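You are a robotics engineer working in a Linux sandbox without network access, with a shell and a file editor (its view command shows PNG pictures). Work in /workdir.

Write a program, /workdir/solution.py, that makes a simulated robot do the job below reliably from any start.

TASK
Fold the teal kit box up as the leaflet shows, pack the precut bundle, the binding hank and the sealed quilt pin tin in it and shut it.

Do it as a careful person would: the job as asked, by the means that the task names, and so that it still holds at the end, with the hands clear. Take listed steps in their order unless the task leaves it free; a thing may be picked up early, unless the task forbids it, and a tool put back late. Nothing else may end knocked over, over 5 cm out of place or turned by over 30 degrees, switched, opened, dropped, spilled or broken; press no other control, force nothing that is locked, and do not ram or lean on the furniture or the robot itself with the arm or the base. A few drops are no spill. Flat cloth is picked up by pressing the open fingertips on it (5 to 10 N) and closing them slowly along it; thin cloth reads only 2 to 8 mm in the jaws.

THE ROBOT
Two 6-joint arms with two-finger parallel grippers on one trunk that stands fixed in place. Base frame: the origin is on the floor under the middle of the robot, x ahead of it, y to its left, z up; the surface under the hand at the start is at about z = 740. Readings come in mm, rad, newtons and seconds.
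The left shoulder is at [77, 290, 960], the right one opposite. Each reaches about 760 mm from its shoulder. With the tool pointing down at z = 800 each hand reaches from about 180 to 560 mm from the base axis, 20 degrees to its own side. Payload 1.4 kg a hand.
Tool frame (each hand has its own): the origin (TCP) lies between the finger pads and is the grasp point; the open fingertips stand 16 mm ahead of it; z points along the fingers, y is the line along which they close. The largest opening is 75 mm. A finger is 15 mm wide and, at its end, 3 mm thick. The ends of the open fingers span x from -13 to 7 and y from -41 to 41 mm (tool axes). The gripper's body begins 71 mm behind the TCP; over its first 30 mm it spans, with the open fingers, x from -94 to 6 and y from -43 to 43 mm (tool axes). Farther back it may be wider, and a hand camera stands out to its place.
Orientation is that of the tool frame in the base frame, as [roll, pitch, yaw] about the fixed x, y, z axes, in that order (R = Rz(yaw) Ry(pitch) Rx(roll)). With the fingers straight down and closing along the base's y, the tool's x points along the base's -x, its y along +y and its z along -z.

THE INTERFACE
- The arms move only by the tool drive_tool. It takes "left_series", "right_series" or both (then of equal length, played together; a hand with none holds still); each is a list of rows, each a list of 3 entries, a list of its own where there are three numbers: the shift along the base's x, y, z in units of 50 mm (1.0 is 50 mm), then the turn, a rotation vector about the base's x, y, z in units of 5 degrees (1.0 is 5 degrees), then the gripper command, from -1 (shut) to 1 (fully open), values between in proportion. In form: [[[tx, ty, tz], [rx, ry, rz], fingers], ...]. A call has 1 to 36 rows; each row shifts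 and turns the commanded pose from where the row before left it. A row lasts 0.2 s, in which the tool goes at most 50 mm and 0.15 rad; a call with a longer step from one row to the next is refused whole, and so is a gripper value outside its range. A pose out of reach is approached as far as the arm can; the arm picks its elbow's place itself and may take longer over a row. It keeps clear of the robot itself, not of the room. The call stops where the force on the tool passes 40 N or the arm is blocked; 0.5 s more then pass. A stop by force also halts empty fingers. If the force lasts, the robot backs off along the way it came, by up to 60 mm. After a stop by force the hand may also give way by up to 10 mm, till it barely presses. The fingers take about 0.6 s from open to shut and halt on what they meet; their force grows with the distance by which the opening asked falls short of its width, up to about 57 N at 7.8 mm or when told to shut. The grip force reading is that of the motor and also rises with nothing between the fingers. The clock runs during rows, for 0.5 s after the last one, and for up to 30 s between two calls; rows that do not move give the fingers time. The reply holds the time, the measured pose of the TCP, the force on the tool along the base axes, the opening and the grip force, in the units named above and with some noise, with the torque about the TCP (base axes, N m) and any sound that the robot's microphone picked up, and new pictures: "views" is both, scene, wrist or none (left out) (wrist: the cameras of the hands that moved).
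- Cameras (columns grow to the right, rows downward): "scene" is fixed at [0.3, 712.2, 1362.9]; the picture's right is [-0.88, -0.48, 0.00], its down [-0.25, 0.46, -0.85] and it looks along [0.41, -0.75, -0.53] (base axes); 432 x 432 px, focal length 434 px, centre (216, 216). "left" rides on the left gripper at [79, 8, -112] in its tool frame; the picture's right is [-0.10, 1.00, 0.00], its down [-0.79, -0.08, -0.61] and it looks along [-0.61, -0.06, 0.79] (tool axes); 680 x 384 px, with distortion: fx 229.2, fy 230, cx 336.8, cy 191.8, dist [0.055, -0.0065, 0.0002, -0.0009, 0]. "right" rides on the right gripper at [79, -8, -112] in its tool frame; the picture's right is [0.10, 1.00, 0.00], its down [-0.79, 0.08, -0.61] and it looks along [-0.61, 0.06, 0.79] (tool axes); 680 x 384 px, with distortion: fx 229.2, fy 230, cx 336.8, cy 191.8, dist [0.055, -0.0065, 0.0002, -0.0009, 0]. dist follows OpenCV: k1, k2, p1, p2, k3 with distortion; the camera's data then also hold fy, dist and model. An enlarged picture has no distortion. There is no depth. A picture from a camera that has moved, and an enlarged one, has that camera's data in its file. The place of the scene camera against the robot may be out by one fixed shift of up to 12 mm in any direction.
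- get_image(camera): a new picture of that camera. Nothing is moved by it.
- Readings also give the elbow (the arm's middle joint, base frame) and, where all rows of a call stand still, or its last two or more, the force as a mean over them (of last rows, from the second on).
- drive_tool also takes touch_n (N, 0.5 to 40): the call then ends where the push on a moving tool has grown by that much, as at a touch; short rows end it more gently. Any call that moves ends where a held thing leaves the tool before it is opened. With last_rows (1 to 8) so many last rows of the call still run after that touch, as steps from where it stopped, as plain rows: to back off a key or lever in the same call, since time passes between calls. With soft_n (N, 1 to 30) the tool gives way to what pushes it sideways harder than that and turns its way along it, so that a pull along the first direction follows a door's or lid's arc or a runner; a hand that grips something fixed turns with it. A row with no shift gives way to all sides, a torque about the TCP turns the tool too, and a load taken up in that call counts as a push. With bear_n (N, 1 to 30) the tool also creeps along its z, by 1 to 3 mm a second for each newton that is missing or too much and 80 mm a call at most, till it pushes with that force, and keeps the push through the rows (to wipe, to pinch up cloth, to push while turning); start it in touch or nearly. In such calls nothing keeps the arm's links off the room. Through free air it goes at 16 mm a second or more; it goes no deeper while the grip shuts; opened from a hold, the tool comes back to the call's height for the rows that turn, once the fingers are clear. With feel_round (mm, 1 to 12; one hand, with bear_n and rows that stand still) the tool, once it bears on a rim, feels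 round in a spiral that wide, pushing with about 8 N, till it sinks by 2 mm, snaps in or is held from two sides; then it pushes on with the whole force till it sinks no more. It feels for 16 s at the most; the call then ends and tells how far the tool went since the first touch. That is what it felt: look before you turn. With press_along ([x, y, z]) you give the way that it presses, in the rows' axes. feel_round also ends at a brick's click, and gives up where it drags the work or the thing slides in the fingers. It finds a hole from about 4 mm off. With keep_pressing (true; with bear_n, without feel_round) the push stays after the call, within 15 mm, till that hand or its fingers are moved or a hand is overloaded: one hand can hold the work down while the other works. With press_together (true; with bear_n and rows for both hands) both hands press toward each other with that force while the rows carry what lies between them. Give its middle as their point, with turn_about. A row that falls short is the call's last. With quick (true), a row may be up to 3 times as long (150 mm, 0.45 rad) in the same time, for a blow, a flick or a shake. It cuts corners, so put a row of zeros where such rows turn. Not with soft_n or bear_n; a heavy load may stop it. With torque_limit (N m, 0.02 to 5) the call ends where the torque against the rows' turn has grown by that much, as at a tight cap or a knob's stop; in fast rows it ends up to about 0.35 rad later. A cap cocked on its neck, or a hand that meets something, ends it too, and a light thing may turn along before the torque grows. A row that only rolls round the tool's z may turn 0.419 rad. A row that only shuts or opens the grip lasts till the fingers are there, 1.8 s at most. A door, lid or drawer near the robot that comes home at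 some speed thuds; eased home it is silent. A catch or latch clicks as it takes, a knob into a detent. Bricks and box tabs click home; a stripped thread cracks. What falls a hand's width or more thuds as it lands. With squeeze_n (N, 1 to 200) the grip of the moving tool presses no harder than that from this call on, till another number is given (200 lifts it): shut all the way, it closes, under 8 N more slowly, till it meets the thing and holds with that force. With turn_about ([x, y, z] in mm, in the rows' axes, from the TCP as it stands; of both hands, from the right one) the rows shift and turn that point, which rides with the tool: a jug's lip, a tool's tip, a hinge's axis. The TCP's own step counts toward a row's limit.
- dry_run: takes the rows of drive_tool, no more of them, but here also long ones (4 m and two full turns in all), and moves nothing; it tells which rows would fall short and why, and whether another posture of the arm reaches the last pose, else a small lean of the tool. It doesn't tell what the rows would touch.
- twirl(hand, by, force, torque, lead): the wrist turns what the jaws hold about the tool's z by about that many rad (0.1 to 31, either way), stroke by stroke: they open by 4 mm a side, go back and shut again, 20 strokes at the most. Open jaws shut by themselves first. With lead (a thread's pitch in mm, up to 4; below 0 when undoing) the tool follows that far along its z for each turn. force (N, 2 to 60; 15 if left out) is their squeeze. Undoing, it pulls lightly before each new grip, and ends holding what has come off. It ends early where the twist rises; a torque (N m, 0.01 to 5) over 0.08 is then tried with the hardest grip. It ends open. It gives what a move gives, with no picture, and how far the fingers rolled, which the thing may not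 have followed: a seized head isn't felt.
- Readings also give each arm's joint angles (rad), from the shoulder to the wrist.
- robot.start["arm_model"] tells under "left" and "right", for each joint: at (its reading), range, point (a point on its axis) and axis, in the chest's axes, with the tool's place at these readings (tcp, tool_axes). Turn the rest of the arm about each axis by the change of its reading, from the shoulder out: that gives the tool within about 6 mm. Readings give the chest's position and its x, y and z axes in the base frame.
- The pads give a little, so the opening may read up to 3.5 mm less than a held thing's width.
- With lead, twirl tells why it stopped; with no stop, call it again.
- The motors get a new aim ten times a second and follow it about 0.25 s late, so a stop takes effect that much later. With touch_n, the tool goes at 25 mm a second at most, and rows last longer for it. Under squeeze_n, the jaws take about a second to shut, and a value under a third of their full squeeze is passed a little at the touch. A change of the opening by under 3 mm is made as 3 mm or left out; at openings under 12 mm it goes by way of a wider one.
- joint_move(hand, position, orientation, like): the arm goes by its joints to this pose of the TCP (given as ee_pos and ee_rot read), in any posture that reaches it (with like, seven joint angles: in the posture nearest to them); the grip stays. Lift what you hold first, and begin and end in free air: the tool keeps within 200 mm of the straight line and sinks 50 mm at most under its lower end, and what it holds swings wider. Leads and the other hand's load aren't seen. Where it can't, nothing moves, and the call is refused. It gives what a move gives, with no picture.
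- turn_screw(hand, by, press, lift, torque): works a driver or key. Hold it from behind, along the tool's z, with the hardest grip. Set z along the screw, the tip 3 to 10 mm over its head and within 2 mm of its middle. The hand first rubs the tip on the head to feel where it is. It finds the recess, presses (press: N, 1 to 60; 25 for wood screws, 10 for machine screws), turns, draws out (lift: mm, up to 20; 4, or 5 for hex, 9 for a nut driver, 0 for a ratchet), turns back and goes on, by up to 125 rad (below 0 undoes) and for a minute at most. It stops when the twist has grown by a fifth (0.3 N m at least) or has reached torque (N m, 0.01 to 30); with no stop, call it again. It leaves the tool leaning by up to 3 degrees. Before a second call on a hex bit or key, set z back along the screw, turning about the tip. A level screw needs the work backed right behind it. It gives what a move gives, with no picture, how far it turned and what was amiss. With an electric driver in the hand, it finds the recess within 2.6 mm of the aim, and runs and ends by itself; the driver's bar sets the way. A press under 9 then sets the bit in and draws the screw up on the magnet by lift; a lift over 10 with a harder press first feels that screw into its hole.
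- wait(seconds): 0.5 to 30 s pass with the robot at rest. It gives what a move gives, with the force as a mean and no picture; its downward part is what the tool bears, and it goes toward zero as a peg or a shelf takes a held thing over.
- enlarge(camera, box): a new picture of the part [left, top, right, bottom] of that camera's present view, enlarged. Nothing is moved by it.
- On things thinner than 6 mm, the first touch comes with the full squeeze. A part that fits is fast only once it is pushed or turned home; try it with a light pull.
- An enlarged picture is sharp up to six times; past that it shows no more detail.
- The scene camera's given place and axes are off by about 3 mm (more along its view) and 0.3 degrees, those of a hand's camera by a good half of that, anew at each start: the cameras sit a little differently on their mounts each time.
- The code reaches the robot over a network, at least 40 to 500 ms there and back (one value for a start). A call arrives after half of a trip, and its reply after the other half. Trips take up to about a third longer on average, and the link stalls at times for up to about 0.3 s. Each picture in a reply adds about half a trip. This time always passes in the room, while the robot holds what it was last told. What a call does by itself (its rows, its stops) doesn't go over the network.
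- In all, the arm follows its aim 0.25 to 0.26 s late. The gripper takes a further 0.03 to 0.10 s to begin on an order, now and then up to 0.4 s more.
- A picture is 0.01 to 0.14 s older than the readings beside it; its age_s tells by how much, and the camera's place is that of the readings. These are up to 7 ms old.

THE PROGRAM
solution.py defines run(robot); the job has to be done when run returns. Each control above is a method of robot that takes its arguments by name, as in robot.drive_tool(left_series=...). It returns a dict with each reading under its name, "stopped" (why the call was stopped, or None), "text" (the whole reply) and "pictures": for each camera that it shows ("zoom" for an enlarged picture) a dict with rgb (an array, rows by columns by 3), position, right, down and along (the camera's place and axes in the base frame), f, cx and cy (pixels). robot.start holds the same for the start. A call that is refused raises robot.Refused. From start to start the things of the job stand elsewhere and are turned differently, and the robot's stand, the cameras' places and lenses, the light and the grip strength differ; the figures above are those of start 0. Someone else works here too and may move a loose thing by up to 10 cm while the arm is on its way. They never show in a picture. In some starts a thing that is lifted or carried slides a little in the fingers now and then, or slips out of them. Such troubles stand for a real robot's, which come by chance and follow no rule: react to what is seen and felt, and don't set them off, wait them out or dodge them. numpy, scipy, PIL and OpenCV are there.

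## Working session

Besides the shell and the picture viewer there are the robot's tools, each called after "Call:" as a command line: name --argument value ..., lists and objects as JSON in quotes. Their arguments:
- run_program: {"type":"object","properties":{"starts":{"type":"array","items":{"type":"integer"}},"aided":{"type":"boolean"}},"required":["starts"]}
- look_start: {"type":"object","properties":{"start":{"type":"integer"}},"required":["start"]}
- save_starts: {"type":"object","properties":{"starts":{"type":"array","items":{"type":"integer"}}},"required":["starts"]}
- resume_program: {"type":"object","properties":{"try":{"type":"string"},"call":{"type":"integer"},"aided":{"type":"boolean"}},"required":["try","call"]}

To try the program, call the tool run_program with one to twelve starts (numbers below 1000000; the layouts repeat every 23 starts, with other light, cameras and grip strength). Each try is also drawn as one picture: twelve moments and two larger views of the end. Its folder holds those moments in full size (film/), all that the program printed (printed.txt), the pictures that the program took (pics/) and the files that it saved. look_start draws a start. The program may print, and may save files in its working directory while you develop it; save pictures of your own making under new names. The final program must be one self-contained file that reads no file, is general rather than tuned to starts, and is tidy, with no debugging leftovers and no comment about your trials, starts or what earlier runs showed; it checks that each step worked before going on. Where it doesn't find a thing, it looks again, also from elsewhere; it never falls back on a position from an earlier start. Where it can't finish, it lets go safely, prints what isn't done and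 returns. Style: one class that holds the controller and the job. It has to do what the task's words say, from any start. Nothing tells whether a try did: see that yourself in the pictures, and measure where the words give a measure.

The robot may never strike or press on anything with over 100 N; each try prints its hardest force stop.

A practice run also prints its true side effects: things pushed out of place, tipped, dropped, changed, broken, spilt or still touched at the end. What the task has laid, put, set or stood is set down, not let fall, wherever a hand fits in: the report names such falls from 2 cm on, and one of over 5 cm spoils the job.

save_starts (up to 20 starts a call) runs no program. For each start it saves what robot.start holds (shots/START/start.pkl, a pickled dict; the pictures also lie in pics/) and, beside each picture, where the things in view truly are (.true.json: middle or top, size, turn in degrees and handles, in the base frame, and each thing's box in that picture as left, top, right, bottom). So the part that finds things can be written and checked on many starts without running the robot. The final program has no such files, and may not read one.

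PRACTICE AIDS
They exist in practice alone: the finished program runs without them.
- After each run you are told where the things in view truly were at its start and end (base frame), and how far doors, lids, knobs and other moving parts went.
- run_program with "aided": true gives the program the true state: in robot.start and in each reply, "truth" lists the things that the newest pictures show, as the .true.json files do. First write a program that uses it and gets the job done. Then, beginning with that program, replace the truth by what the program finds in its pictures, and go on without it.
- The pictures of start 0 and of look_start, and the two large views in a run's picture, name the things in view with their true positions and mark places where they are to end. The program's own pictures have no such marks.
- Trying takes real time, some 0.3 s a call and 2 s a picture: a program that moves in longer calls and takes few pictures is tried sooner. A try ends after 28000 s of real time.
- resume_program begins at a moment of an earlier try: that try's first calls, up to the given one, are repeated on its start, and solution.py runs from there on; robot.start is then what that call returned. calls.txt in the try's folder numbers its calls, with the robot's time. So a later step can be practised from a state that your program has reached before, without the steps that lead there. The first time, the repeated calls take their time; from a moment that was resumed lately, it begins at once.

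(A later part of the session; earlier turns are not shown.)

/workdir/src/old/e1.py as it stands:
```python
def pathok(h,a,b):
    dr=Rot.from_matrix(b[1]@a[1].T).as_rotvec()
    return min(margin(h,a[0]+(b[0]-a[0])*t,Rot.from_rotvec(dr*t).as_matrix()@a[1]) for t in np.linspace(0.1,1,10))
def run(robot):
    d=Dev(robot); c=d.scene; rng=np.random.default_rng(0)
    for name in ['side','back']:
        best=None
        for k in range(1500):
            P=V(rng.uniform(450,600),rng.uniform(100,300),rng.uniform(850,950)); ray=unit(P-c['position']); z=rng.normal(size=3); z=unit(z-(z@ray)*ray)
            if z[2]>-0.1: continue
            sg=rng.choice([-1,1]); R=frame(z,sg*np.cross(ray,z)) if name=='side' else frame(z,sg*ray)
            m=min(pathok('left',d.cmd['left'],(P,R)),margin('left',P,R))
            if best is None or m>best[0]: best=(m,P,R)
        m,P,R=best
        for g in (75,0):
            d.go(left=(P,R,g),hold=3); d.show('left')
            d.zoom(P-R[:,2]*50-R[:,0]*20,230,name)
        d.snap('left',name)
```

```bash
cd /workdir && ls && wc -l src/*.py && cat mk.sh && cat dry.py && cat src/e1.py
```

```text
__pycache__
dry.py
mk.sh
mont.py
pics
runs
shots
solution.py
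src
start0
tmp
  143 src/a_head.py
  370 src/b_arm.py
  281 src/c_see.py
  275 src/d_fold.py
  127 src/d_shut.py
   65 src/dev.py
    4 src/e1.py
   19 src/e2.py
  100 src/geo.py
  105 src/lib0.py
  145 src/lib1.py
   35 src/model0.py
   41 src/opt.py
 1710 total
#!/bin/bash
# mk.sh exp.py [statefile]
cd /workdir
{ cat src/[a-d]_*.py; if [ -n "$2" ]; then echo "STATE='$(cat $2)'"; else echo "STATE=None"; fi; cat src/dev.py $1; } > solution.py && python3 -m py_compile solution.py
# runs solution.py without physics: checks reach and routes
import sys,pickle,os,numpy as np
os.makedirs('/workdir/tmp/dry',exist_ok=True); os.chdir('/workdir/tmp/dry')
G={'__name__':'x'}; exec(compile(open('/workdir/solution.py').read(),'solution.py','exec'),G); A=G['Aided']; K=G['KitBoxPacker']
V='-v' in sys.argv
def play(s,paths,free=False,**o):
    for h,p in paths.items():
        Q=np.array([x[0] for x in p]); room=min(s.joint_room(q) for q in Q); C=s.clearances(h,Q,max(x[1] for x in p)); C[:,1,s.spheres(h,Q[:1],0)[1]<30]=99; c=C.min((0,2)).round()
        s.target[h],s.gap[h],s.force[h]=p[-1]; s.command[h]=p[-1][0]
        if V or room<.08 or c[1:].min()<0: print('   ',sys._getframe(2).f_code.co_name,sys._getframe(2).f_lineno,h,len(p),s.in_box(s.tip(h)).round(),'room %.2f'%room,c)
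A.play=play; A.joints=lambda s,h:s.target[h] if hasattr(s,'target') and h in s.target else np.delete(np.array(s.reading[h+'_joint angles'],float),2)
A.look=lambda s,*a,**k:[]; A.note=lambda s,*a,**k:None; A.call=lambda s,*a,**k:s.reading; A.show=lambda *a:None; A.trace=lambda *a:None; A.angles=lambda *a:None; A.zoom=lambda *a,**k:None; A.mark=lambda s,n:print('mark',n); A.take=lambda *a:None; A.DRY=True
class R: start=pickle.load(open('/workdir/shots/19/start.pkl','rb'))
G['run'](R()); print('dry ok')
def run(robot):
    global TRACE; TRACE=False
    d=Aided(robot); d.fold.update(d.tfold)
    d.shut_lid(); d.mark('shut')
```

```bash
cd /workdir && cat src/a_head.py src/b_arm.py
```

```text
"""Folds the teal kit box, packs the bundle, the hank and the tin in it and shuts it.

Lengths are in mm and forces in N. The box frame lies on the table under the middle of the base panel,
with x along the width of the box (to the right, seen from its front) and y toward the lid.
"""
from collections import namedtuple
from contextlib import suppress

import cv2
import numpy as np
from scipy.ndimage import minimum_filter1d
from scipy.optimize import least_squares
from scipy.spatial.transform import Rotation

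TABLE = 740.0
UP = np.array([0.0, 0.0, 1.0])
SIDE = {'left': 1, 'right': -1}
OTHER = {'left': 'right', 'right': 'left'}
TIP = np.array([0.0, 0.0, 16.0])
DOWN = np.diag([-1.0, 1.0, -1.0])
LIMITS = np.array([[-2.583, 3.019], [-1.535, 2.059], [0.65, 3.054], [-1.535, 1.535], [0.035, 3.106], [-2.059, 2.059]])
JOINT_STIFFNESS = np.array([80, 80, 80, 10, 10, 10]) * 1000.0
JOINT_LAG = np.array([0.009, 0.023, 0.015, 0.010, 0.015, 0.013])
BACKLASH = np.array([0.003, 0.001, 0.0, 0.0, 0.002, 0.002])
BIAS_DOUBT = np.repeat([0.06, 12, 0.012, 1.5, 0.003], [6, 3, 1, 3, 3])  # joint zeros, shift, scale, camera place and turn
LEVER = np.array([450, 450, 350, 260, 200, 130])  # roughly how far a hand moves for a radian of each joint
MOST_WIND = 0.155  # rad between a joint and its command; with more the arm counts as blocked
CREASE_STIFFNESS = 0.025  # N mm per degree and per mm of crease

Aim = namedtuple('Aim', 'tip axes gap force')
Panel = namedtuple('Panel', 'parent hinge axis outline')
View = namedtuple('View', 'camera rgb teal hidden place axes focal centre')


class Setback(Exception):
    """A step did not go as planned."""


class Slip(Setback):
    """A move ended early because something that was between the fingers has left them."""


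def vec(*values):
    return np.array(values, float)


def unit(v):
    return np.asarray(v, float) / np.linalg.norm(v)


def turn(axis, angle):
    """Rotation matrices about x (0), y (1) or z (2); the angle may be an array."""
    c, s = np.cos(angle), np.sin(angle)
    i, j = (axis + 1) % 3, (axis + 2) % 3
    out = np.zeros(np.shape(angle) + (3, 3))
    out[..., axis, axis] = 1
    out[..., i, i] = out[..., j, j] = c
    out[..., j, i], out[..., i, j] = s, -s
    return out


def spin(rotation_vector):
    return Rotation.from_rotvec(rotation_vector).as_matrix()


def twist(axes, reference):
    """The rotation vector that takes reference to axes."""
    return Rotation.from_matrix(axes @ np.swapaxes(reference, -1, -2)).as_rotvec()


def wrap(degrees, period=360):
    return (degrees + period / 2) % period - period / 2


def leaning(heading, lean, roll=0):
    """Tool axes: the fingers point toward heading, lean degrees off plumb; at roll 0 the camera trails."""
    return turn(2, np.radians(heading)) @ turn(1, -np.radians(lean)) @ turn(2, np.radians(roll)) @ DOWN


def sided(side, point, axes):
    """A point and tool axes that are given for the left half of the box, mirrored for the right half."""
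    s = SIDE[side]
    return vec(s, 1, 1) * point, np.diag([s, 1, 1]) @ axes @ np.diag([1, s, 1])


def die_cut():
    """The panels of the blank, each with its crease and its outline (anticlockwise) as it lies flat."""
    def both(half):
        return np.array(half + [(-x, y) for x, y in half[::-1]])

    def flipped(outline, sx, sy=1):
        return (np.array(outline) * (sx, sy))[::sx * sy]

    ear = [(95, 61.8), (145.3, 61.8), (149.3, 66.2), (149.3, 99), (124.3, 112.7), (95, 114.7)]
    wing = [(87, 119.5), (97.5, 121.7), (107.5, 129), (120.5, 145), (135.7, 167.5), (135.7, 207), (87, 224)]
    outer = [(98.2, -59), (104, -60.3), (156.4, -60.3), (156.4, 60.3), (104, 60.3), (98.2, 59)]
    top = [(156.4, -56), (163.1, -56), (163.1, 56), (156.4, 56)]
    inner = [(163.1, -56), (219, -53.3), (219, 53.3), (163.1, 56)]
    panels = {
        'base': Panel(None, None, None, both([(98.2, -59), (98.2, 59)])),
        'front': Panel('base', (0, -59), (-1, 0),
                       both([(4, -107.3), (8.6, -110.6), (10.5, -116.5), (95.5, -116.5), (95.5, -59)])),
        'back': Panel('base', (0, 59), (1, 0), both([(95.3, 59), (95.3, 117.2)])),
        'lid': Panel('back', (0, 117.2), (1, 0), both([(87.3, 117.2), (87.3, 231.7)])),
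        'tuck': Panel('lid', (0, 231.7), (1, 0),
                      both([(82.5, 231.7), (82.5, 261), (80.8, 269.4), (76, 276.6), (69, 281.3), (60.5, 283)]))}
    for side, sx in (('left', -1), ('right', 1)):
        for name, parent, x, outline, sy in (
                ('front ear', 'front', 95, ear, -1), ('back ear', 'back', 95, ear, 1), ('wing', 'lid', 87, wing, 1),
                ('outer', 'base', 98.2, outer, 1), ('top', f'{side} outer', 156.4, top, 1),
                ('inner', f'{side} top', 163.1, inner, 1)):
            panels[f'{side} {name}'] = Panel(parent, (sx * x, 0), (0, -sx), flipped(outline, sx, sy))
    return panels


def rim_points(step=5):
    """Points along the outline of every panel: the panel's number, x, y and the outward normal."""
    rows = []
    for number, panel in enumerate(PANELS.values()):
        for a, b in zip(panel.outline, np.roll(panel.outline, -1, 0)):
            count, way = max(1, round(np.linalg.norm(b - a) / step)), unit(b - a)
            rows += [(number, *(a + (b - a) * (i + 0.5) / count), way[1], -way[0]) for i in range(count)]
    return np.array(rows)


def project(view, points):
    """Pixels and depths of points."""
    local = (points - view.place) @ view.axes
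    return view.centre + view.focal * local[..., :2] / np.maximum(local[..., 2:], 1), local[..., 2]


def sample(image, pixels, outside=0):
    pixels = np.clip(pixels, -9, 9000).astype(np.float32).reshape(len(pixels), -1, 2)
    return cv2.remap(image, pixels, None, cv2.INTER_LINEAR, borderValue=outside).squeeze()


def nudged(view, change):
    """A view whose camera is shifted and then turned about its own place."""
    return view._replace(place=view.place + change[:3], axes=spin(change[3:]) @ view.axes)


PANELS = die_cut()
RIM = rim_points()


class KitBoxPacker:
    def __init__(self, robot):
        self.robot = robot
        self.reading = robot.start
        self.lead = {hand: np.zeros(6) for hand in SIDE}
        self.command = {hand: self.joints(hand) for hand in SIDE}
        self.target = {hand: self.joints(hand) for hand in SIDE}
        self.gap = {hand: self.reading[hand + '_gripper_width'] for hand in SIDE}
        self.force = {hand: np.zeros(3) for hand in SIDE}
        self.lag = {hand: np.array([-JOINT_LAG, JOINT_LAG]) for hand in SIDE}
        self.bias = {hand: np.zeros(len(BIAS_DOUBT)) for hand in SIDE}
        self.mounts = {hand: self.mount(hand) for hand in SIDE}
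        self.adrift = set()
        self.box = None
        self.fold = {name: 0.0 for name in PANELS if name != 'base'}
        self.random = np.random.default_rng(0)

    # ---------------------------------------------------------------- kinematics

    @staticmethod
    def chain(hand, q):
        """Joint places, joint axes, TCP and tool axes of the nominal arm; q may be a stack."""
        s = SIDE[hand]
        q = np.moveaxis(np.asarray(q), -1, 0)
        frame = turn(2, -s * q[0])
        place = vec(60, 300 * s, 960) + 0 * frame[..., 0]
        places, axes = [place], [-s * frame[..., 2]]
        for link, axis, sign, angle in (((20, 0, 0), 1, 1, q[1] - np.pi / 2), ((264, 0, 0), 1, 1, q[2] - np.pi / 2),
                                        ((60, 0, -245), 1, 1, q[3]), ((0, 0, -74), 0, s, q[4] - np.pi / 2),
                                        ((0, 0, 0), 2, s, q[5])):
            place = place + frame @ link
            places.append(place)
            axes.append(sign * frame[..., axis])
            frame = frame @ turn(axis, sign * angle)
        return np.stack(places, -2), np.stack(axes, -2), place + frame @ (-44.1, 0, -166.3), frame @ DOWN

    def forward(self, hand, q, bias=None):
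        """Where the fingertips truly are at these joint readings, and the tool axes."""
        bias = self.bias[hand] if bias is None else bias
        _, _, tcp, axes = self.chain(hand, q + bias[:6])
        return tcp + bias[6:9] + bias[9] * (tcp - (400, 0, 800)) + axes @ TIP, axes

    def inverse(self, hand, tip, axes):
        """The joint readings for a fingertip pose, or None where the arm does not reach it."""
        s, bias = SIDE[hand], self.bias[hand]
        tcp = tip - axes @ TIP - bias[6:9]
        wrist = tcp - bias[9] * (tcp - (400, 0, 800)) - axes @ (44.1, 0, 166.3) - (60, 300 * s, 960)
        heading = np.arctan2(wrist[1], wrist[0])
        m = turn(2, -heading) @ axes @ DOWN
        pitch = np.arctan2(m[0, 2], m[2, 2])
        out, up = np.hypot(*wrist[:2]) - 20 + 74 * np.sin(pitch), wrist[2] + 74 * np.cos(pitch)
        upper, fore = 264, np.hypot(60, 245)
        bend = (out ** 2 + up ** 2 - upper ** 2 - fore ** 2) / (2 * upper * fore)
        if abs(bend) > 0.995:
            return None
        bend = np.arccos(bend)
        shoulder = np.pi / 2 - np.arctan2(up, out) - np.arctan2(fore * np.sin(bend), upper + fore * np.cos(bend))
        elbow = np.pi / 2 + bend - np.arctan2(245, 60)
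        q = vec(-s * heading, shoulder, elbow, pitch - shoulder - elbow + np.pi,
                np.pi / 2 - s * np.arcsin(np.clip(m[1, 2], -1, 1)), s * np.arctan2(m[1, 0], m[1, 1])) - bias[:6]
        return q if self.joint_room(q) > 0.03 else None

    @staticmethod
    def joint_room(q):
        return -1 if q is None else min((q - LIMITS[:, 0]).min(), (LIMITS[:, 1] - q).min())

    def reach(self, hand, aim):
        q = self.inverse(hand, aim.tip, aim.axes)
        if q is None:
            raise Setback(f'the {hand} hand does not reach {aim.tip.round()}')
        return q

    def jacobian(self, hand, q):
        places, axes, tcp, tool = self.chain(hand, q + self.bias[hand][:6])
        return np.cross(axes, tcp + tool @ TIP - places)

    def compliance(self, hand):
        """How far the fingertips give way, in mm per N."""
        jacobian = self.jacobian(hand, self.target[hand])
        return jacobian.T @ (jacobian / JOINT_STIFFNESS[:, None])

    def joints(self, hand):
        return np.delete(np.array(self.reading[hand + '_joint angles'], float), 2) - BACKLASH * np.sign(self.lead[hand])

    def tip(self, hand):
        return self.forward(hand, self.joints(hand))[0]

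    def aimed(self, hand, shift=0.0, **changes):
        """The present aim of a hand, shifted or otherwise changed."""
        tip, axes = self.forward(hand, self.target[hand])
        return Aim(tip + shift, axes, self.gap[hand], self.force[hand])._replace(**changes)

    # ---------------------------------------------------------------- motion

    def call(self, tool, **arguments):
        reply = getattr(self.robot, tool)(**arguments)
        if 'left_joint angles' in reply:
            self.reading = reply
        return reply

    def motor_aims(self, hand, path, free):
        """Joint commands for a path of (joints, gap, force), leading by the joints' friction and by the force."""
        def loaded(q, force):
            wind = self.jacobian(hand, q) @ force / JOINT_STIFFNESS
            return q + wind / max(1, (np.abs(wind) / (MOST_WIND - JOINT_LAG)).max())

        start = self.joints(hand) if free else loaded(self.target[hand], self.force[hand])
        wanted = np.array([start] + [loaded(q, force) for q, _, force in path])
        commands, heading = wanted[1:].copy(), np.zeros(6, int)
        if free:
            self.lead[hand] = np.clip(self.command[hand] - start, *self.lag[hand])
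        for j in range(6):
            way = np.sign(np.diff(wanted[:, j]))
            cuts = [0] + [i for i in range(1, len(way)) if way[i] != way[i - 1]] + [len(way)]
            for a, b in zip(cuts, cuts[1:]):
                run = wanted[b, j] - wanted[a, j]
                if abs(run) > (0.0015 if j < 3 else 0.003):
                    heading[j] = np.sign(run)
                    self.lead[hand][j] = self.lag[hand][int(run > 0), j]
                commands[a:b, j] += self.lead[hand][j]
        return np.clip(commands, LIMITS[:, 0] + 0.005, LIMITS[:, 1] - 0.005), heading

    def play(self, paths, free=False, **options):
        """Drives paths of (joints, gap, force) of equal length; free moves also teach the joints' friction."""
        plans = {hand: self.motor_aims(hand, path, free) for hand, path in paths.items()}
        rows, states = {hand: [] for hand in paths}, {hand: [] for hand in paths}
        now = {hand: self.command[hand] for hand in paths}
        for i in range(len(next(iter(paths.values())))):
            ends = {hand: self.chain(hand, np.array([now[hand], plans[hand][0][i]]))[2:] for hand in paths}
            parts = 1 + int(max(max(np.linalg.norm(p[1] - p[0]) / 45, np.linalg.norm(twist(r[1], r[0])) / 0.135)
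                                for p, r in ends.values()))
            for hand, path in paths.items():
                steps = np.linspace(now[hand], plans[hand][0][i], parts + 1)
                _, _, tcp, axes = self.chain(hand, steps)
                for k in range(parts):
                    rows[hand].append([((tcp[k + 1] - tcp[k]) / 50).tolist(),
                                       (np.degrees(twist(axes[k + 1], axes[k])) / 5).tolist(),
                                       float(np.clip(path[i][1] / 37.5 - 1, -1, 1))])
                    states[hand].append((steps[k + 1], *path[i]))
                now[hand] = steps[-1]
        count = len(next(iter(rows.values())))
        for a in range(0, count, 36):
            reply = self.call('drive_tool', **{f'{hand}_series': rows[hand][a:a + 36] for hand in rows}, **options)
            for hand in rows:
                self.command[hand], self.target[hand], self.gap[hand], self.force[hand] = states[hand][:a + 36][-1]
            if reply['stopped'] or 'out of reach' in reply['text']:
                self.resume_after_stop(rows, bool(reply['stopped']))
                reason = reply['stopped'] or 'out of reach'
                raise (Slip if 'left the tool' in reason else Setback)(f'a move was cut short ({reason})')
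        if free:
            for hand, (_, heading) in plans.items():
                trail = self.command[hand] - self.joints(hand)
                for j in np.flatnonzero(heading):
                    lag = self.lag[hand][(heading[j] + 1) // 2]
                    lag[j] += 0.5 * np.clip(trail[j] - lag[j], -0.012, 0.012)

    def resume_after_stop(self, moved, both):
        """A stop resets the commands of both hands, so a hand that was only pressing has to press anew."""
        pressing = {hand: self.aimed(hand) for hand in SIDE if both and hand not in moved and self.force[hand].any()}
        for hand in SIDE if both else moved:
            self.force[hand], self.lead[hand] = np.zeros(3), np.zeros(6)
            self.command[hand], self.target[hand] = self.joints(hand), self.joints(hand)
            self.adrift.add(hand)
        if pressing:
            self.move(**pressing)

    def move(self, speed=80, free=False, **ways):
        """Straight moves through the aims given for either hand or both; other arguments go to drive_tool."""
        options = {key: ways.pop(key) for key in list(ways) if key not in SIDE}
        ways = {hand: [self.aimed(hand)] + (way if isinstance(way, list) else [way]) for hand, way in ways.items()}
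        paths = {hand: [] for hand in ways}
        for k in range(len(next(iter(ways.values()))) - 1):
            legs = {hand: (way[k], way[k + 1], twist(way[k + 1].axes, way[k].axes)) for hand, way in ways.items()}
            count = 1 + int(max(max(np.linalg.norm(b.tip - a.tip) / (0.2 * speed), np.linalg.norm(swing) / 0.1,
                                    np.linalg.norm(b.force - a.force) / 4, abs(b.gap - a.gap) / 8) for a, b, swing in legs.values()))
            for hand, (a, b, swing) in legs.items():
                for t in np.arange(1, count + 1) / count:
                    q = self.reach(hand, a._replace(tip=a.tip + t * (b.tip - a.tip), axes=spin(t * swing) @ a.axes))
                    paths[hand].append((q, a.gap + t * (b.gap - a.gap), a.force + t * (b.force - a.force)))
        self.play(paths, free, **options)

    def grip(self, hand, gap, squeeze=20):
        """Opens or shuts the fingers on the spot and gives the opening that they come to."""
        row = [[0, 0, 0], [0, 0, 0], gap / 37.5 - 1]
        self.gap[hand] = gap
        return self.call('drive_tool', **{f'{hand}_series': [row, row]}, squeeze_n=squeeze)[hand + '_gripper_width']

    def settle(self, hand, within=1.2):
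        """Takes out what is left of the lag of a hand that is in free air."""
        for _ in range(2):
            if np.linalg.norm(self.tip(hand) - self.aimed(hand).tip) > within:
                self.move(free=True, **{hand: self.aimed(hand)})

    def push_along(self, hand, stations, most=6.0, speed=60, within=2.5):
        """Follows aims that each carry an expected force, and adds to it where the hand falls behind."""
        extra, offset = 0.0, np.zeros(3)
        for aim in stations + stations[-1:] * 3:
            way = unit(aim.force)
            with suppress(Slip):
                self.move(speed, **{hand: aim._replace(tip=aim.tip + offset, force=aim.force + extra * way)})
            error, give = aim.tip - self.tip(hand), self.compliance(hand) @ way
            self.trace(hand, aim, extra, offset)
            if aim is stations[-1] and abs(error @ way) < within:
                break
            more = error @ way / (way @ give)
            extra = np.clip(extra + 0.8 * more, -0.9 * np.linalg.norm(aim.force), most)
            offset = np.clip(offset + 0.6 * (error - more * give), -10, 10)

    # ---------------------------------------------------------------- the box and the room

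    def box_frame(self, box=None):
        x, y, yaw = self.box if box is None else box
        return vec(x, y, TABLE), turn(2, np.radians(yaw))

    def panel_frames(self, folds=None):
        """For each panel the rotation and shift that take its flat outline to its place in the box frame."""
        angles, frames = self.fold | (folds or {}), {'base': (np.eye(3), np.zeros(3))}
        for name, panel in list(PANELS.items())[1:]:
            about = int(panel.axis[0] == 0)
            swing, hinge = turn(about, panel.axis[about] * np.radians(angles[name])), vec(*panel.hinge, 1.5)
            axes, shift = frames[panel.parent]
            frames[name] = axes @ swing, axes @ (hinge - swing @ hinge) + shift
        return frames

    def on_panel(self, name, point, folds=None):
        """A point of the flat blank, and the inner face's normal there, in the box frame."""
        axes, shift = self.panel_frames(folds)[name]
        return axes @ point + shift, axes[:, 2]

    def aim(self, point, axes, gap=0.0, force=(0, 0, 0)):
        """An aim given in the box frame."""
        origin, frame = self.box_frame()
        return Aim(origin + frame @ point, frame @ axes, gap, frame @ np.array(force, float))

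    def in_box(self, point):
        origin, frame = self.box_frame()
        return (point - origin) @ frame

    def spheres(self, hand, q, gap):
        """Spheres that cover a hand and its arm, for a stack of joint readings: centres and radii."""
        cover = [(x, y, -91, 22) for x in (-82, -48, -15) for y in (-25, 0, 25)]
        cover += [(-44, 0, -125, 32), (-44, 0, -160, 32), (-44, 0, -195, 34), (79, 0, -128, 23)]
        cover += [(x, 0, -135, 14) for x in (0, 25, 50)]
        for x, z, radius in ((0, -4, 5), (-4, -15, 9), (-2, -30, 8), (-20, -28, 8), (-2, -46, 10), (-22, -46, 12),
                             (-42, -46, 8), (-3, -63, 12), (-30, -64, 12), (-58, -62, 10), (-78, -66, 8), (-96, -70, 8)):
            cover += [(x, s * (gap / 2 + radius / 2), z, radius) for s in (1, -1)]
        cover = np.array(cover, float)
        tip, axes = self.forward(hand, q)
        places, joint_axes = self.chain(hand, q + self.bias[hand][:6])[:2]
        motor = places[:, 4] + 68 * SIDE[hand] * joint_axes[:, 4]
        forearm = places[:, 3] - places[:, 2]
        elbow = places[:, 2] + 0.05 * forearm - 0.2 * np.cross(joint_axes[:, 2], forearm)
        along = np.linspace(0, 1, 7)[:, None]
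        links = [a[:, None] * (1 - part) + b[:, None] * part for a, b, part in (
            (places[:, 1], places[:, 2], along), (elbow, places[:, 3], along),
            (places[:, 3], places[:, 4], along[::3]), (places[:, 3], motor, along[2::2]))]
        return (np.concatenate([tip[:, None] + cover[:, :3] @ np.swapaxes(axes, 1, 2)] + links, 1),
                np.r_[cover[:, 3], np.repeat([44, 38, 35, 40], [7, 7, 3, 3])])

    def clearances(self, hand, q, gap):
        """For a stack of joint readings, each sphere's room to the box, to the furniture and to the other arm."""
        centres, radii = self.spheres(hand, q, gap)
        x, y, z = np.moveaxis(centres, -1, 0)
        stand = np.maximum(690 - x, z - 1100)
        pole = np.hypot(x, y) - 90
        platform = np.maximum(x - 170, z - 900)
        furniture = np.minimum.reduce([z - TABLE - 18, stand, pole, np.where(radii == 44, 99, platform)])
        card = np.full(x.shape, 200.0)
        if self.box is not None:
            local = self.in_box(centres)
            for name, (axes, shift) in self.panel_frames().items():
                outline = PANELS[name].outline
                flat = (local - shift) @ axes
                beyond = np.maximum(np.maximum(vec(*outline.min(0), 0) - flat, flat - vec(*outline.max(0), 3)), 0)
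                card = np.minimum(card, np.linalg.norm(beyond, axis=-1))
        other, sizes = self.spheres(OTHER[hand], self.target[OTHER[hand]][None], self.gap[OTHER[hand]])
        squares = (centres ** 2).sum(-1)[..., None] + (other[0] ** 2).sum(-1) - 2 * centres @ other[0].T
        arm = (np.sqrt(np.maximum(squares, 0)) - sizes).min(-1) - 22
        return np.stack([card, furniture, arm], 1) - radii

    def way_out(self, hand, q, gap):
        """Small steps that lead from a posture into free air."""
        steps = [q]
        while len(steps) < 30 and (self.clearances(hand, steps[-1][None], gap).min(2) < (34, 24, 24)).any():
            tries = steps[-1:]
            for size in (1, 0.3):
                tries = tries[0] - steps[-1] + size * 5 * self.random.normal(size=(70, 6)) / LEVER
                tries = steps[-1] + tries * 12 / np.linalg.norm(tries * LEVER, axis=1)[:, None]
                tries = np.clip(tries, LIMITS[:, 0] + 0.04, LIMITS[:, 1] - 0.04)
                tries = tries[np.argsort(np.exp(-self.clearances(hand, tries, gap) / 7).sum((1, 2)))]
            steps.append(tries[0])
        return steps

    def route(self, hand, goal, gap):
        """A short joint path to the goal that keeps clear of everything."""
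        def sampled(corners, step):
            return np.concatenate([np.linspace(a, b, 2 + int(np.linalg.norm((b - a) * LEVER) / step))[1:]
                                   for a, b in zip(corners, corners[1:])])

        def is_clear(*corners):
            ends = [(q, self.clearances(hand, q[None], gap).min(2) - 1) for q in (corners[0], corners[-1])]
            for step in (70, 14):
                q = sampled(corners, step)
                needs = [room + 0.15 * np.linalg.norm((q - end) * LEVER, axis=1)[:, None] for end, room in ends]
                if (self.clearances(hand, q, gap).min(2) < np.minimum(np.minimum(*needs), (24, 14, 14))).any():
                    return False
            return True

        def paced(*corners):
            q = sampled(corners, 6)
            room = minimum_filter1d(self.clearances(hand, q, gap)[:, 0].min(1), 15)
            rows = np.cumsum(np.linalg.norm(np.diff(q, axis=0, prepend=[corners[0]]) * LEVER, axis=1) / np.clip(0.6 * room, 11, 42))
            return q[np.searchsorted(rows, np.linspace(0, rows[-1], 2 + int(rows[-1]))[1:])]

        if is_clear(self.target[hand], goal):
            return paced(self.target[hand], goal)
        out, back = self.way_out(hand, self.target[hand], gap), self.way_out(hand, goal, gap)[::-1]
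        places = self.random.uniform((240, -50, 830), (520, 400, 1040), (200, 3)) * (1, SIDE[hand], 1)
        stops = [self.inverse(hand, place, self.natural(hand, place, *self.random.uniform((0, -90), (55, 90)))) for place in places]
        stops = [q for q in stops if q is not None]
        detours = [[]] + [[q] for q in stops] + [[a, b] for a in stops[:25] for b in stops[25:50]]
        detours.sort(key=lambda via: np.linalg.norm(np.diff([out[-1], *via, back[0]], axis=0) * LEVER, axis=1).sum())
        for via in detours:
            if is_clear(out[-1], *via, back[0]):
                return paced(*out, *via, *back)
        raise Setback(f'no clear way for the {hand} hand')

    def travel(self, hand, aim):
        """Goes to an aim in free air round whatever is in the way."""
        path = self.route(hand, self.reach(hand, aim), max(aim.gap, self.gap[hand]))
        self.play({hand: [(q, aim.gap, np.zeros(3)) for q in [*path, path[-1], path[-1]]]}, free=True)
        if (np.abs(self.command[hand] - self.joints(hand)) > JOINT_LAG + 0.015).any() or hand in self.adrift:
            self.log('resync', hand, (self.command[hand] - self.joints(hand)) * 1000)
            self.resume_exactly(hand)
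            self.log('      ', hand, (self.command[hand] - self.joints(hand)) * 1000)

    def resume_exactly(self, hand):
        """Rows are relative, so stops leave the robot's own command a little off; this sets it anew, in free air."""
        _, _, tcp, axes = self.chain(hand, self.command[hand])
        with suppress(self.robot.Refused):
            self.call('joint_move', hand=hand, position=tcp.tolist(), like=np.insert(self.command[hand], 2, 0).tolist(),
                      orientation=Rotation.from_matrix(axes).as_euler('xyz').tolist())
            self.adrift.discard(hand)

    @staticmethod
    def natural(hand, point, lean, roll=0):
        """Tool axes that point away from the hand's own shoulder."""
        return leaning(np.degrees(np.arctan2(point[1] - 300 * SIDE[hand], point[0] - 60)), lean, roll)

    def park(self, hand):
        """Takes a hand to its own side, from where its camera overlooks the table."""
        self.travel(hand, Aim(vec(330, 300 * SIDE[hand], 920), leaning(-50 * SIDE[hand], 0), 0.0, np.zeros(3)))

    def approach(self, hand, aim, way=25.0):
        """Comes to an aim in free air along the fingers."""
        aim = aim._replace(force=np.zeros(3))
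        self.travel(hand, aim._replace(tip=aim.tip - way * aim.axes[:, 2]))
        self.move(50, free=True, **{hand: aim})
        self.settle(hand)

    def back_out(self, hand, way=35.0):
        self.withdraw(hand, -way * self.aimed(hand).axes[:, 2] @ self.box_frame()[1])

    def withdraw(self, hand, shift, **changes):
        """Lets the force go and moves off by a shift in the box frame."""
        here = self.tip(hand) - self.aimed(hand).tip
        slack = dict(force=np.zeros(3), **changes)
        self.move(**{hand: [self.aimed(hand, here, **slack), self.aimed(hand, here + self.box_frame()[1] @ shift, **slack)]})
```

```bash
cd /workdir && cat src/d_shut.py src/dev.py
```

```text
    # ---------------------------------------------------------------- shutting the box

    def straddle(self, side, name, folds, x, y, lean, gap=0.0, ahead=None):
        """An aim with a panel between the fingers, which come from one side and lean so far off the panel's y.

        The place is one on the flat blank, as for the left side; ahead sets the finger on the inner face off the panel.
        """
        axes, shift = self.panel_frames(folds)[name]
        point, tool = sided(side, vec(x, y, 1.5 if ahead is None else 1.5 + ahead - gap / 2), leaning(0, lean))
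        return self.aim(axes @ point + shift, axes @ turn(0, -np.pi / 2) @ tool, gap)

    def along_lid(self, side, force, folds=None):
        """A force given in the axes of the lid, as for the left side."""
        return self.box_frame()[1] @ self.panel_frames(folds)['lid'][0] @ (vec(SIDE[side], 1, 1) * force)

    def bend_wing(self, side):
        """Pinches a wing and turns it forward with the wrist."""
        name = f'{side} wing'

        def at(angle, gap=0.0):
            return self.straddle(side, name, {name: angle}, -111, 179, 60, gap)

        self.approach(side, at(self.fold[name] + 8, 44), 45)
        self.log('width', self.grip(side, 0.0, 55))
        self.move(50, **{side: [at(angle) for angle in np.linspace(self.fold[name] + 8, 111, 7)]})
        self.note('over', side)
        self.move(50, **{side: [at(90), at(66)]})
        self.grip(side, 30.0)
        self.back_out(side, 45)
        self.fold[name] = 60
        self.note('free')

    def crimp(self, side, rows, lean, folds=None):
        """Sweeps a bent flap over with the front finger and then pinches it flat against the lid."""
        way = [self.straddle(side, 'lid', folds, x, y, lean, gap, ahead)._replace(force=self.along_lid(side, force, folds))
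               for x, y, ahead, gap, *force in rows]
        self.approach(side, way[0], 30)
        self.push_along(side, way[1:3], most=3, within=4)
        self.note('part', side)
        self.push_along(side, way[3:-1], most=3, within=4)
        self.note('swept', side)
        self.move(30, squeeze_n=25, **{side: way[-1]})
        self.log('width', self.grip(side, 0.0, 25))
        self.note('flat', side)

    def fold_wing(self, side):
        self.bend_wing(side)
        self.crimp(side, ((-124, 172, 28, 52, 0, 0, 0), (-100, 172, 28, 50, 0.8, 0, 0.2), (-87, 172, 30, 48, 2, 0, 0),
                          (-74, 172, 30, 40, 3, 0, -0.5), (-62, 172, 27, 32, 3, 0, 0), (-62, 172, 1.5, 0, 1.2, 0, 0)), 68)
        self.move(40, **{side: self.straddle(side, 'lid', None, -72, 172, 68, 48, 32)})
        self.back_out(side, 60)
        self.fold[f'{side} wing'] = 92
        self.note('free')

    def bend_tuck(self):
        """Pinches the tuck and bends it with the wrist while the lid is laid back under the hand."""
        def at(back, ahead, force=0.0, pull=0.0, gap=0.0):
            folds = {'lid': 90 - self.fold['back'] - back, 'tuck': back + ahead}
            return self.straddle('right', 'tuck', folds, -20, 254, 30, gap)._replace(force=self.along_lid('right', (0, pull, -force), folds))

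        back = 97 - self.fold['back'] - self.fold['lid']
        self.approach('right', at(back, 22, gap=50), 40)
        self.move(30, squeeze_n=55, right=at(back, 22, 0.7))
        self.log('width', self.grip('right', 0.0, 55))
        self.move(left=self.aimed('left', force=self.force['left'] - 2.5 * self.box_frame()[1][:, 1]))
        with suppress(Setback):
            self.move(50, right=[at(*row) for row in ((25, 32, 2.5), (37, 42, 3.3), (48, 54, 4, 0.5), (58, 66, 4.6, 1.7), (66, 74, 5, 3))])
        self.note('over', 'right')
        self.move(60, right=[at(*row) for row in ((55, 50, 2), (40, 42, 0), (18, 52, -1), (-2, 60, -2))], left=[self.front_grip('left', 88, 15)] * 4)
        self.note('back', 'right')
        self.move(right=at(8, 62, gap=44))
        self.back_out('right', 50)
        self.fold.update(lid=-15, tuck=73)
        self.note('free')

    def astride(self, rows):
        """Aims of the right hand with one fingertip on the tuck and the other on the lid.

        A row has the lid's opening, the tuck's angle, the tool's pitch and lean, the slack at the lid and the push down.
        """
        way = []
        for opening, tuck, pitch, lean, slack, push in rows:
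            folds, pitched = {'lid': 180 - self.fold['back'] - opening, 'tuck': tuck}, turn(0, np.radians(pitch))
            touch, (lid, normal) = self.on_panel('tuck', vec(22, 270, 0), folds)[0], self.on_panel('lid', vec(0, 200, 0), folds)
            gap = (lid - touch) @ normal / (pitched[:, 1] @ normal) + slack
            way.append(self.aim(touch + pitched @ (0, gap / 2, 6 * np.sin(np.radians(lean))), pitched @ leaning(180, lean), gap, -push * UP))
        return way

    def on_lid(self, opening, above=0.0, force=0.0):
        point = self.on_panel('lid', vec(-50, 208, -above), {'lid': 180 - self.fold['back'] - opening})[0]
        return self.aim(point, leaning(0, 38), 0.0, -force * UP)

    def shut_lid(self):
        start, tuck = 180 - self.fold['back'] - self.fold['lid'], self.fold['tuck']
        way = self.astride(((start, tuck, 0, 62, 22, 0.5), (start - 2, 88, 0, 62, 18, 1.5), (start - 4, 104, 0, 62, 14, 2.5),
                            (start - 7, 118, 0, 60, 8, 3.2), (90, 128, 0, 53, 1, 4.2), (83, 133, 2, 46, -1, 5), (78, 137, 5, 40, -1, 5.5)))
        self.approach('right', way[0]._replace(tip=way[0].tip + 18 * UP), 30)
        self.push_along('right', way[:4], most=3, speed=40, within=4)
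        self.note('part', 'right')
        self.push_along('right', way[4:], most=4, speed=30, within=2)
        self.note('vee', 'right')
        self.fold.update(lid=100 - self.fold['back'], tuck=138)
        self.let_go_box('left')
        self.travel('left', self.aim(vec(-185, -30, 140), leaning(0, 38)))
        self.note('alone', 'right')
        self.mark('vee')
        self.move(50, right=self.astride(((66, 137, 9, 33, -1, 4.5), (54, 137, 16, 33, -1, 3.5), (42, 137, 27, 33, -1, 3))))
        self.note('c42', 'right')
        self.push_along('right', self.astride(((32, 137, 37, 33, -1, 3), (24, 137, 45, 33, -1, 3), (17, 137, 52, 33, -1, 3))), most=3, speed=40)
        self.note('c17', 'right')
        self.fold.update(lid=163 - self.fold['back'])
        self.travel('left', self.on_lid(17, 30))
        self.move(30, left=[self.on_lid(17, 4), self.on_lid(17, 0, 2)])
        self.note('held', 'left')
        self.mark('held')
        with suppress(Setback):
            self.move(30, right=self.astride(((17, 125, 52, 33, 4, 0),)))
        self.move(40, right=self.aimed('right', -25 * self.aimed('right').axes[:, 2] + 14 * UP, gap=50))
        self.back_out('right', 40)
        self.note('out', 'left')
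        self.move(20, left=[self.on_lid(6, 0, 5), self.on_lid(-1, 0, 12)])
        self.note('press', 'left')
        self.withdraw('left', (0, 0, 110))
        self.note('free')
        self.call('wait', seconds=20)
        self.note('later')


import pickle, base64, time
from PIL import Image
np.set_printoptions(precision=1, suppress=True, linewidth=200)
TRUE={'front wall':'front','back wall':'back','lid':'lid','tuck flap':'tuck'}
for s_ in SIDE:
    for a_,b_ in (('front ear','front ear'),('back ear','back ear'),('outer wall','outer'),('wall top','top'),('inner wall','inner'),('lid wing','wing')): TRUE[f'{s_} {a_}']=f'{s_} {b_}'
class Dev(KitBoxPacker):
    def __init__(s,robot):
        s.adrift=set(SIDE); s.calls=0; s.n=0; s.T={}; s.tfold={}; s.tbox=None; s.scene_cam=None
        if STATE:
            s.robot=robot; s.reading=robot.start; s.__dict__.update(pickle.loads(base64.b64decode(STATE)))
        else:
            KitBoxPacker.__init__(s,robot); s.tfold=dict(s.fold); s.scene_cam={k:v for k,v in robot.start['pictures']['scene'].items() if k!='rgb'}
        s.take(robot.start)
    def log(s,*a): print(*a)
    def take(s,r):
        if r.get('truth') and r.get('pictures'): s.fresh={TRUE.get(t['name'].replace('teal kit box ','')) for t in r['truth']}|getattr(s,'fresh',set())
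        elif not r.get('pictures'): s.fresh=set()
        for t in r.get('truth') or []:
            n=t['name'].replace('teal kit box ',''); s.T[n]=t
            if n in TRUE: s.tfold[TRUE[n]]=t['now']
            if n=='teal kit box': s.tbox=vec(*t['centre'][:2],t['yaw'])
    def call(s,tool,**a):
        r=KitBoxPacker.call(s,tool,**a); s.calls+=1; s.take(r)
        extra=[l for l in r['text'].split('\n') if l and not l.startswith(('left_','right_','left joints','right joints','chest','clock','truth','stops so far'))]
        if extra and tool in('drive_tool','wait'): print('  >>',extra)
        if 'click' in r['text'].lower(): print('  CLICK')
        for cam,p in (r.get('pictures') or {}).items():
            s.n+=1; Image.fromarray(p['rgb']).save(f'p{s.n:03d}_{cam}.png')
            pickle.dump({'pic':p,'cam':cam,'q':{h:s.joints(h) for h in SIDE},'reading':{k:v for k,v in s.reading.items() if k not in('pictures','truth')},'bias':dict(s.bias),'lead':{h:v.copy() for h,v in s.lead.items()},'mounts':s.mounts,'gap':dict(s.gap),'box':s.box,'fold':dict(s.fold),'tbox':s.tbox,'tfold':dict(s.tfold),'T':dict(s.T),'seen':[t['name'] for t in r.get('truth') or []]},open(f'p{s.n:03d}_{cam}.pkl','wb'))
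        return r
    def mark(s,name):
        st={k:v for k,v in s.__dict__.items() if k not in('robot','reading')}
        open(f'state_{name}.txt','w').write(base64.b64encode(pickle.dumps(st)).decode()); print('MARK',name,s.calls,'t=%.0f'%s.reading['clock'])
    def show(s,h,tag=''):
        a=s.aimed(h); B=s.box_frame()[1]; print(f"{tag} {h[0]} p={s.in_box(s.tip(h))} err={(s.tip(h)-a.tip)@B} F={a.force@B} w={s.reading[h+'_gripper_width']}")
    def trace(s,h,a,extra,off):
        B=s.box_frame()[1]; o=OTHER[h]
        if TRACE: print('   ',s.in_box(a.tip).round(),'e',(s.tip(h)-a.tip)@B,'F%.1f+%.1f'%(np.linalg.norm(a.force),extra),(off@B).round(),s.in_box(s.tip(o)).round())
    def angles(s,tag=''):
        print(tag,s.tbox,s.T['teal kit box'].get('tilt') or '',' '.join(f"{abbr(n)}={v:.0f}{'' if n in s.fresh else '?'}" for n,v in s.tfold.items() if abs(v-SHOWN.get(n,0))>.7)); SHOWN.update({n:v for n,v in s.tfold.items() if abs(v-SHOWN.get(n,0))>.7})
    def zoom(s,p=(0,20,50),size=380,tag=None):
        c=s.scene_cam; d=s.aim(vec(*p),DOWN).tip-c['position']; u=216+c['f']*vec(d@c['right'],d@c['down'])/(d@c['along']); k=int(size/2*c['f']/np.linalg.norm(d)); u=np.clip(u,k,432-k).astype(int)
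        s.call('enlarge',camera='scene',box=[int(u[0]-k),int(u[1]-k),int(u[0]+k),int(u[1]+k)])
        if tag: s.angles(tag)
class Aided(Dev):
    def look(s,*cams,**k):
        v=KitBoxPacker.look(s,*cams,**k); ds=k.get('doubts') or {}
        print('look',s.box,s.tbox is not None and s.box-s.tbox,' '.join(f"{abbr(n)}={s.fold[n]:.0f}/{s.tfold[n]:.0f}" for n in s.fold if n in ds or abs(s.fold[n]-s.tfold[n])>5))
        if CHEAT:
            for n in s.fold:
                if abs(s.fold[n]-s.tfold[n])>CHEAT and n in s.fresh: s.fold[n]=s.tfold[n]
        return v
    def inspect(s,*hands,**k):
        if not ORACLE: return KitBoxPacker.inspect(s,*hands,**k)
        if getattr(s,'DRY',0): return
        for h in hands: s.take_stand(h,k.get('doubts') or {},(5,5,3),[]); s.call('get_image',camera=h)
        s.call('get_image',camera='scene'); s.fold.update(s.tfold); s.box=s.tbox+(5,-1,0); s.angles('oracle')
    def note(s,tag,hand=None):
        if hand: s.show(hand,tag)
        if ZOOM: s.zoom(tag='   ' if hand else tag)
def abbr(n): return ''.join(w[0] for w in n.split()) if ' ' in n else n
SHOWN={}; ORACLE=True; ZOOM=True; CHEAT=0; TRACE=True
```

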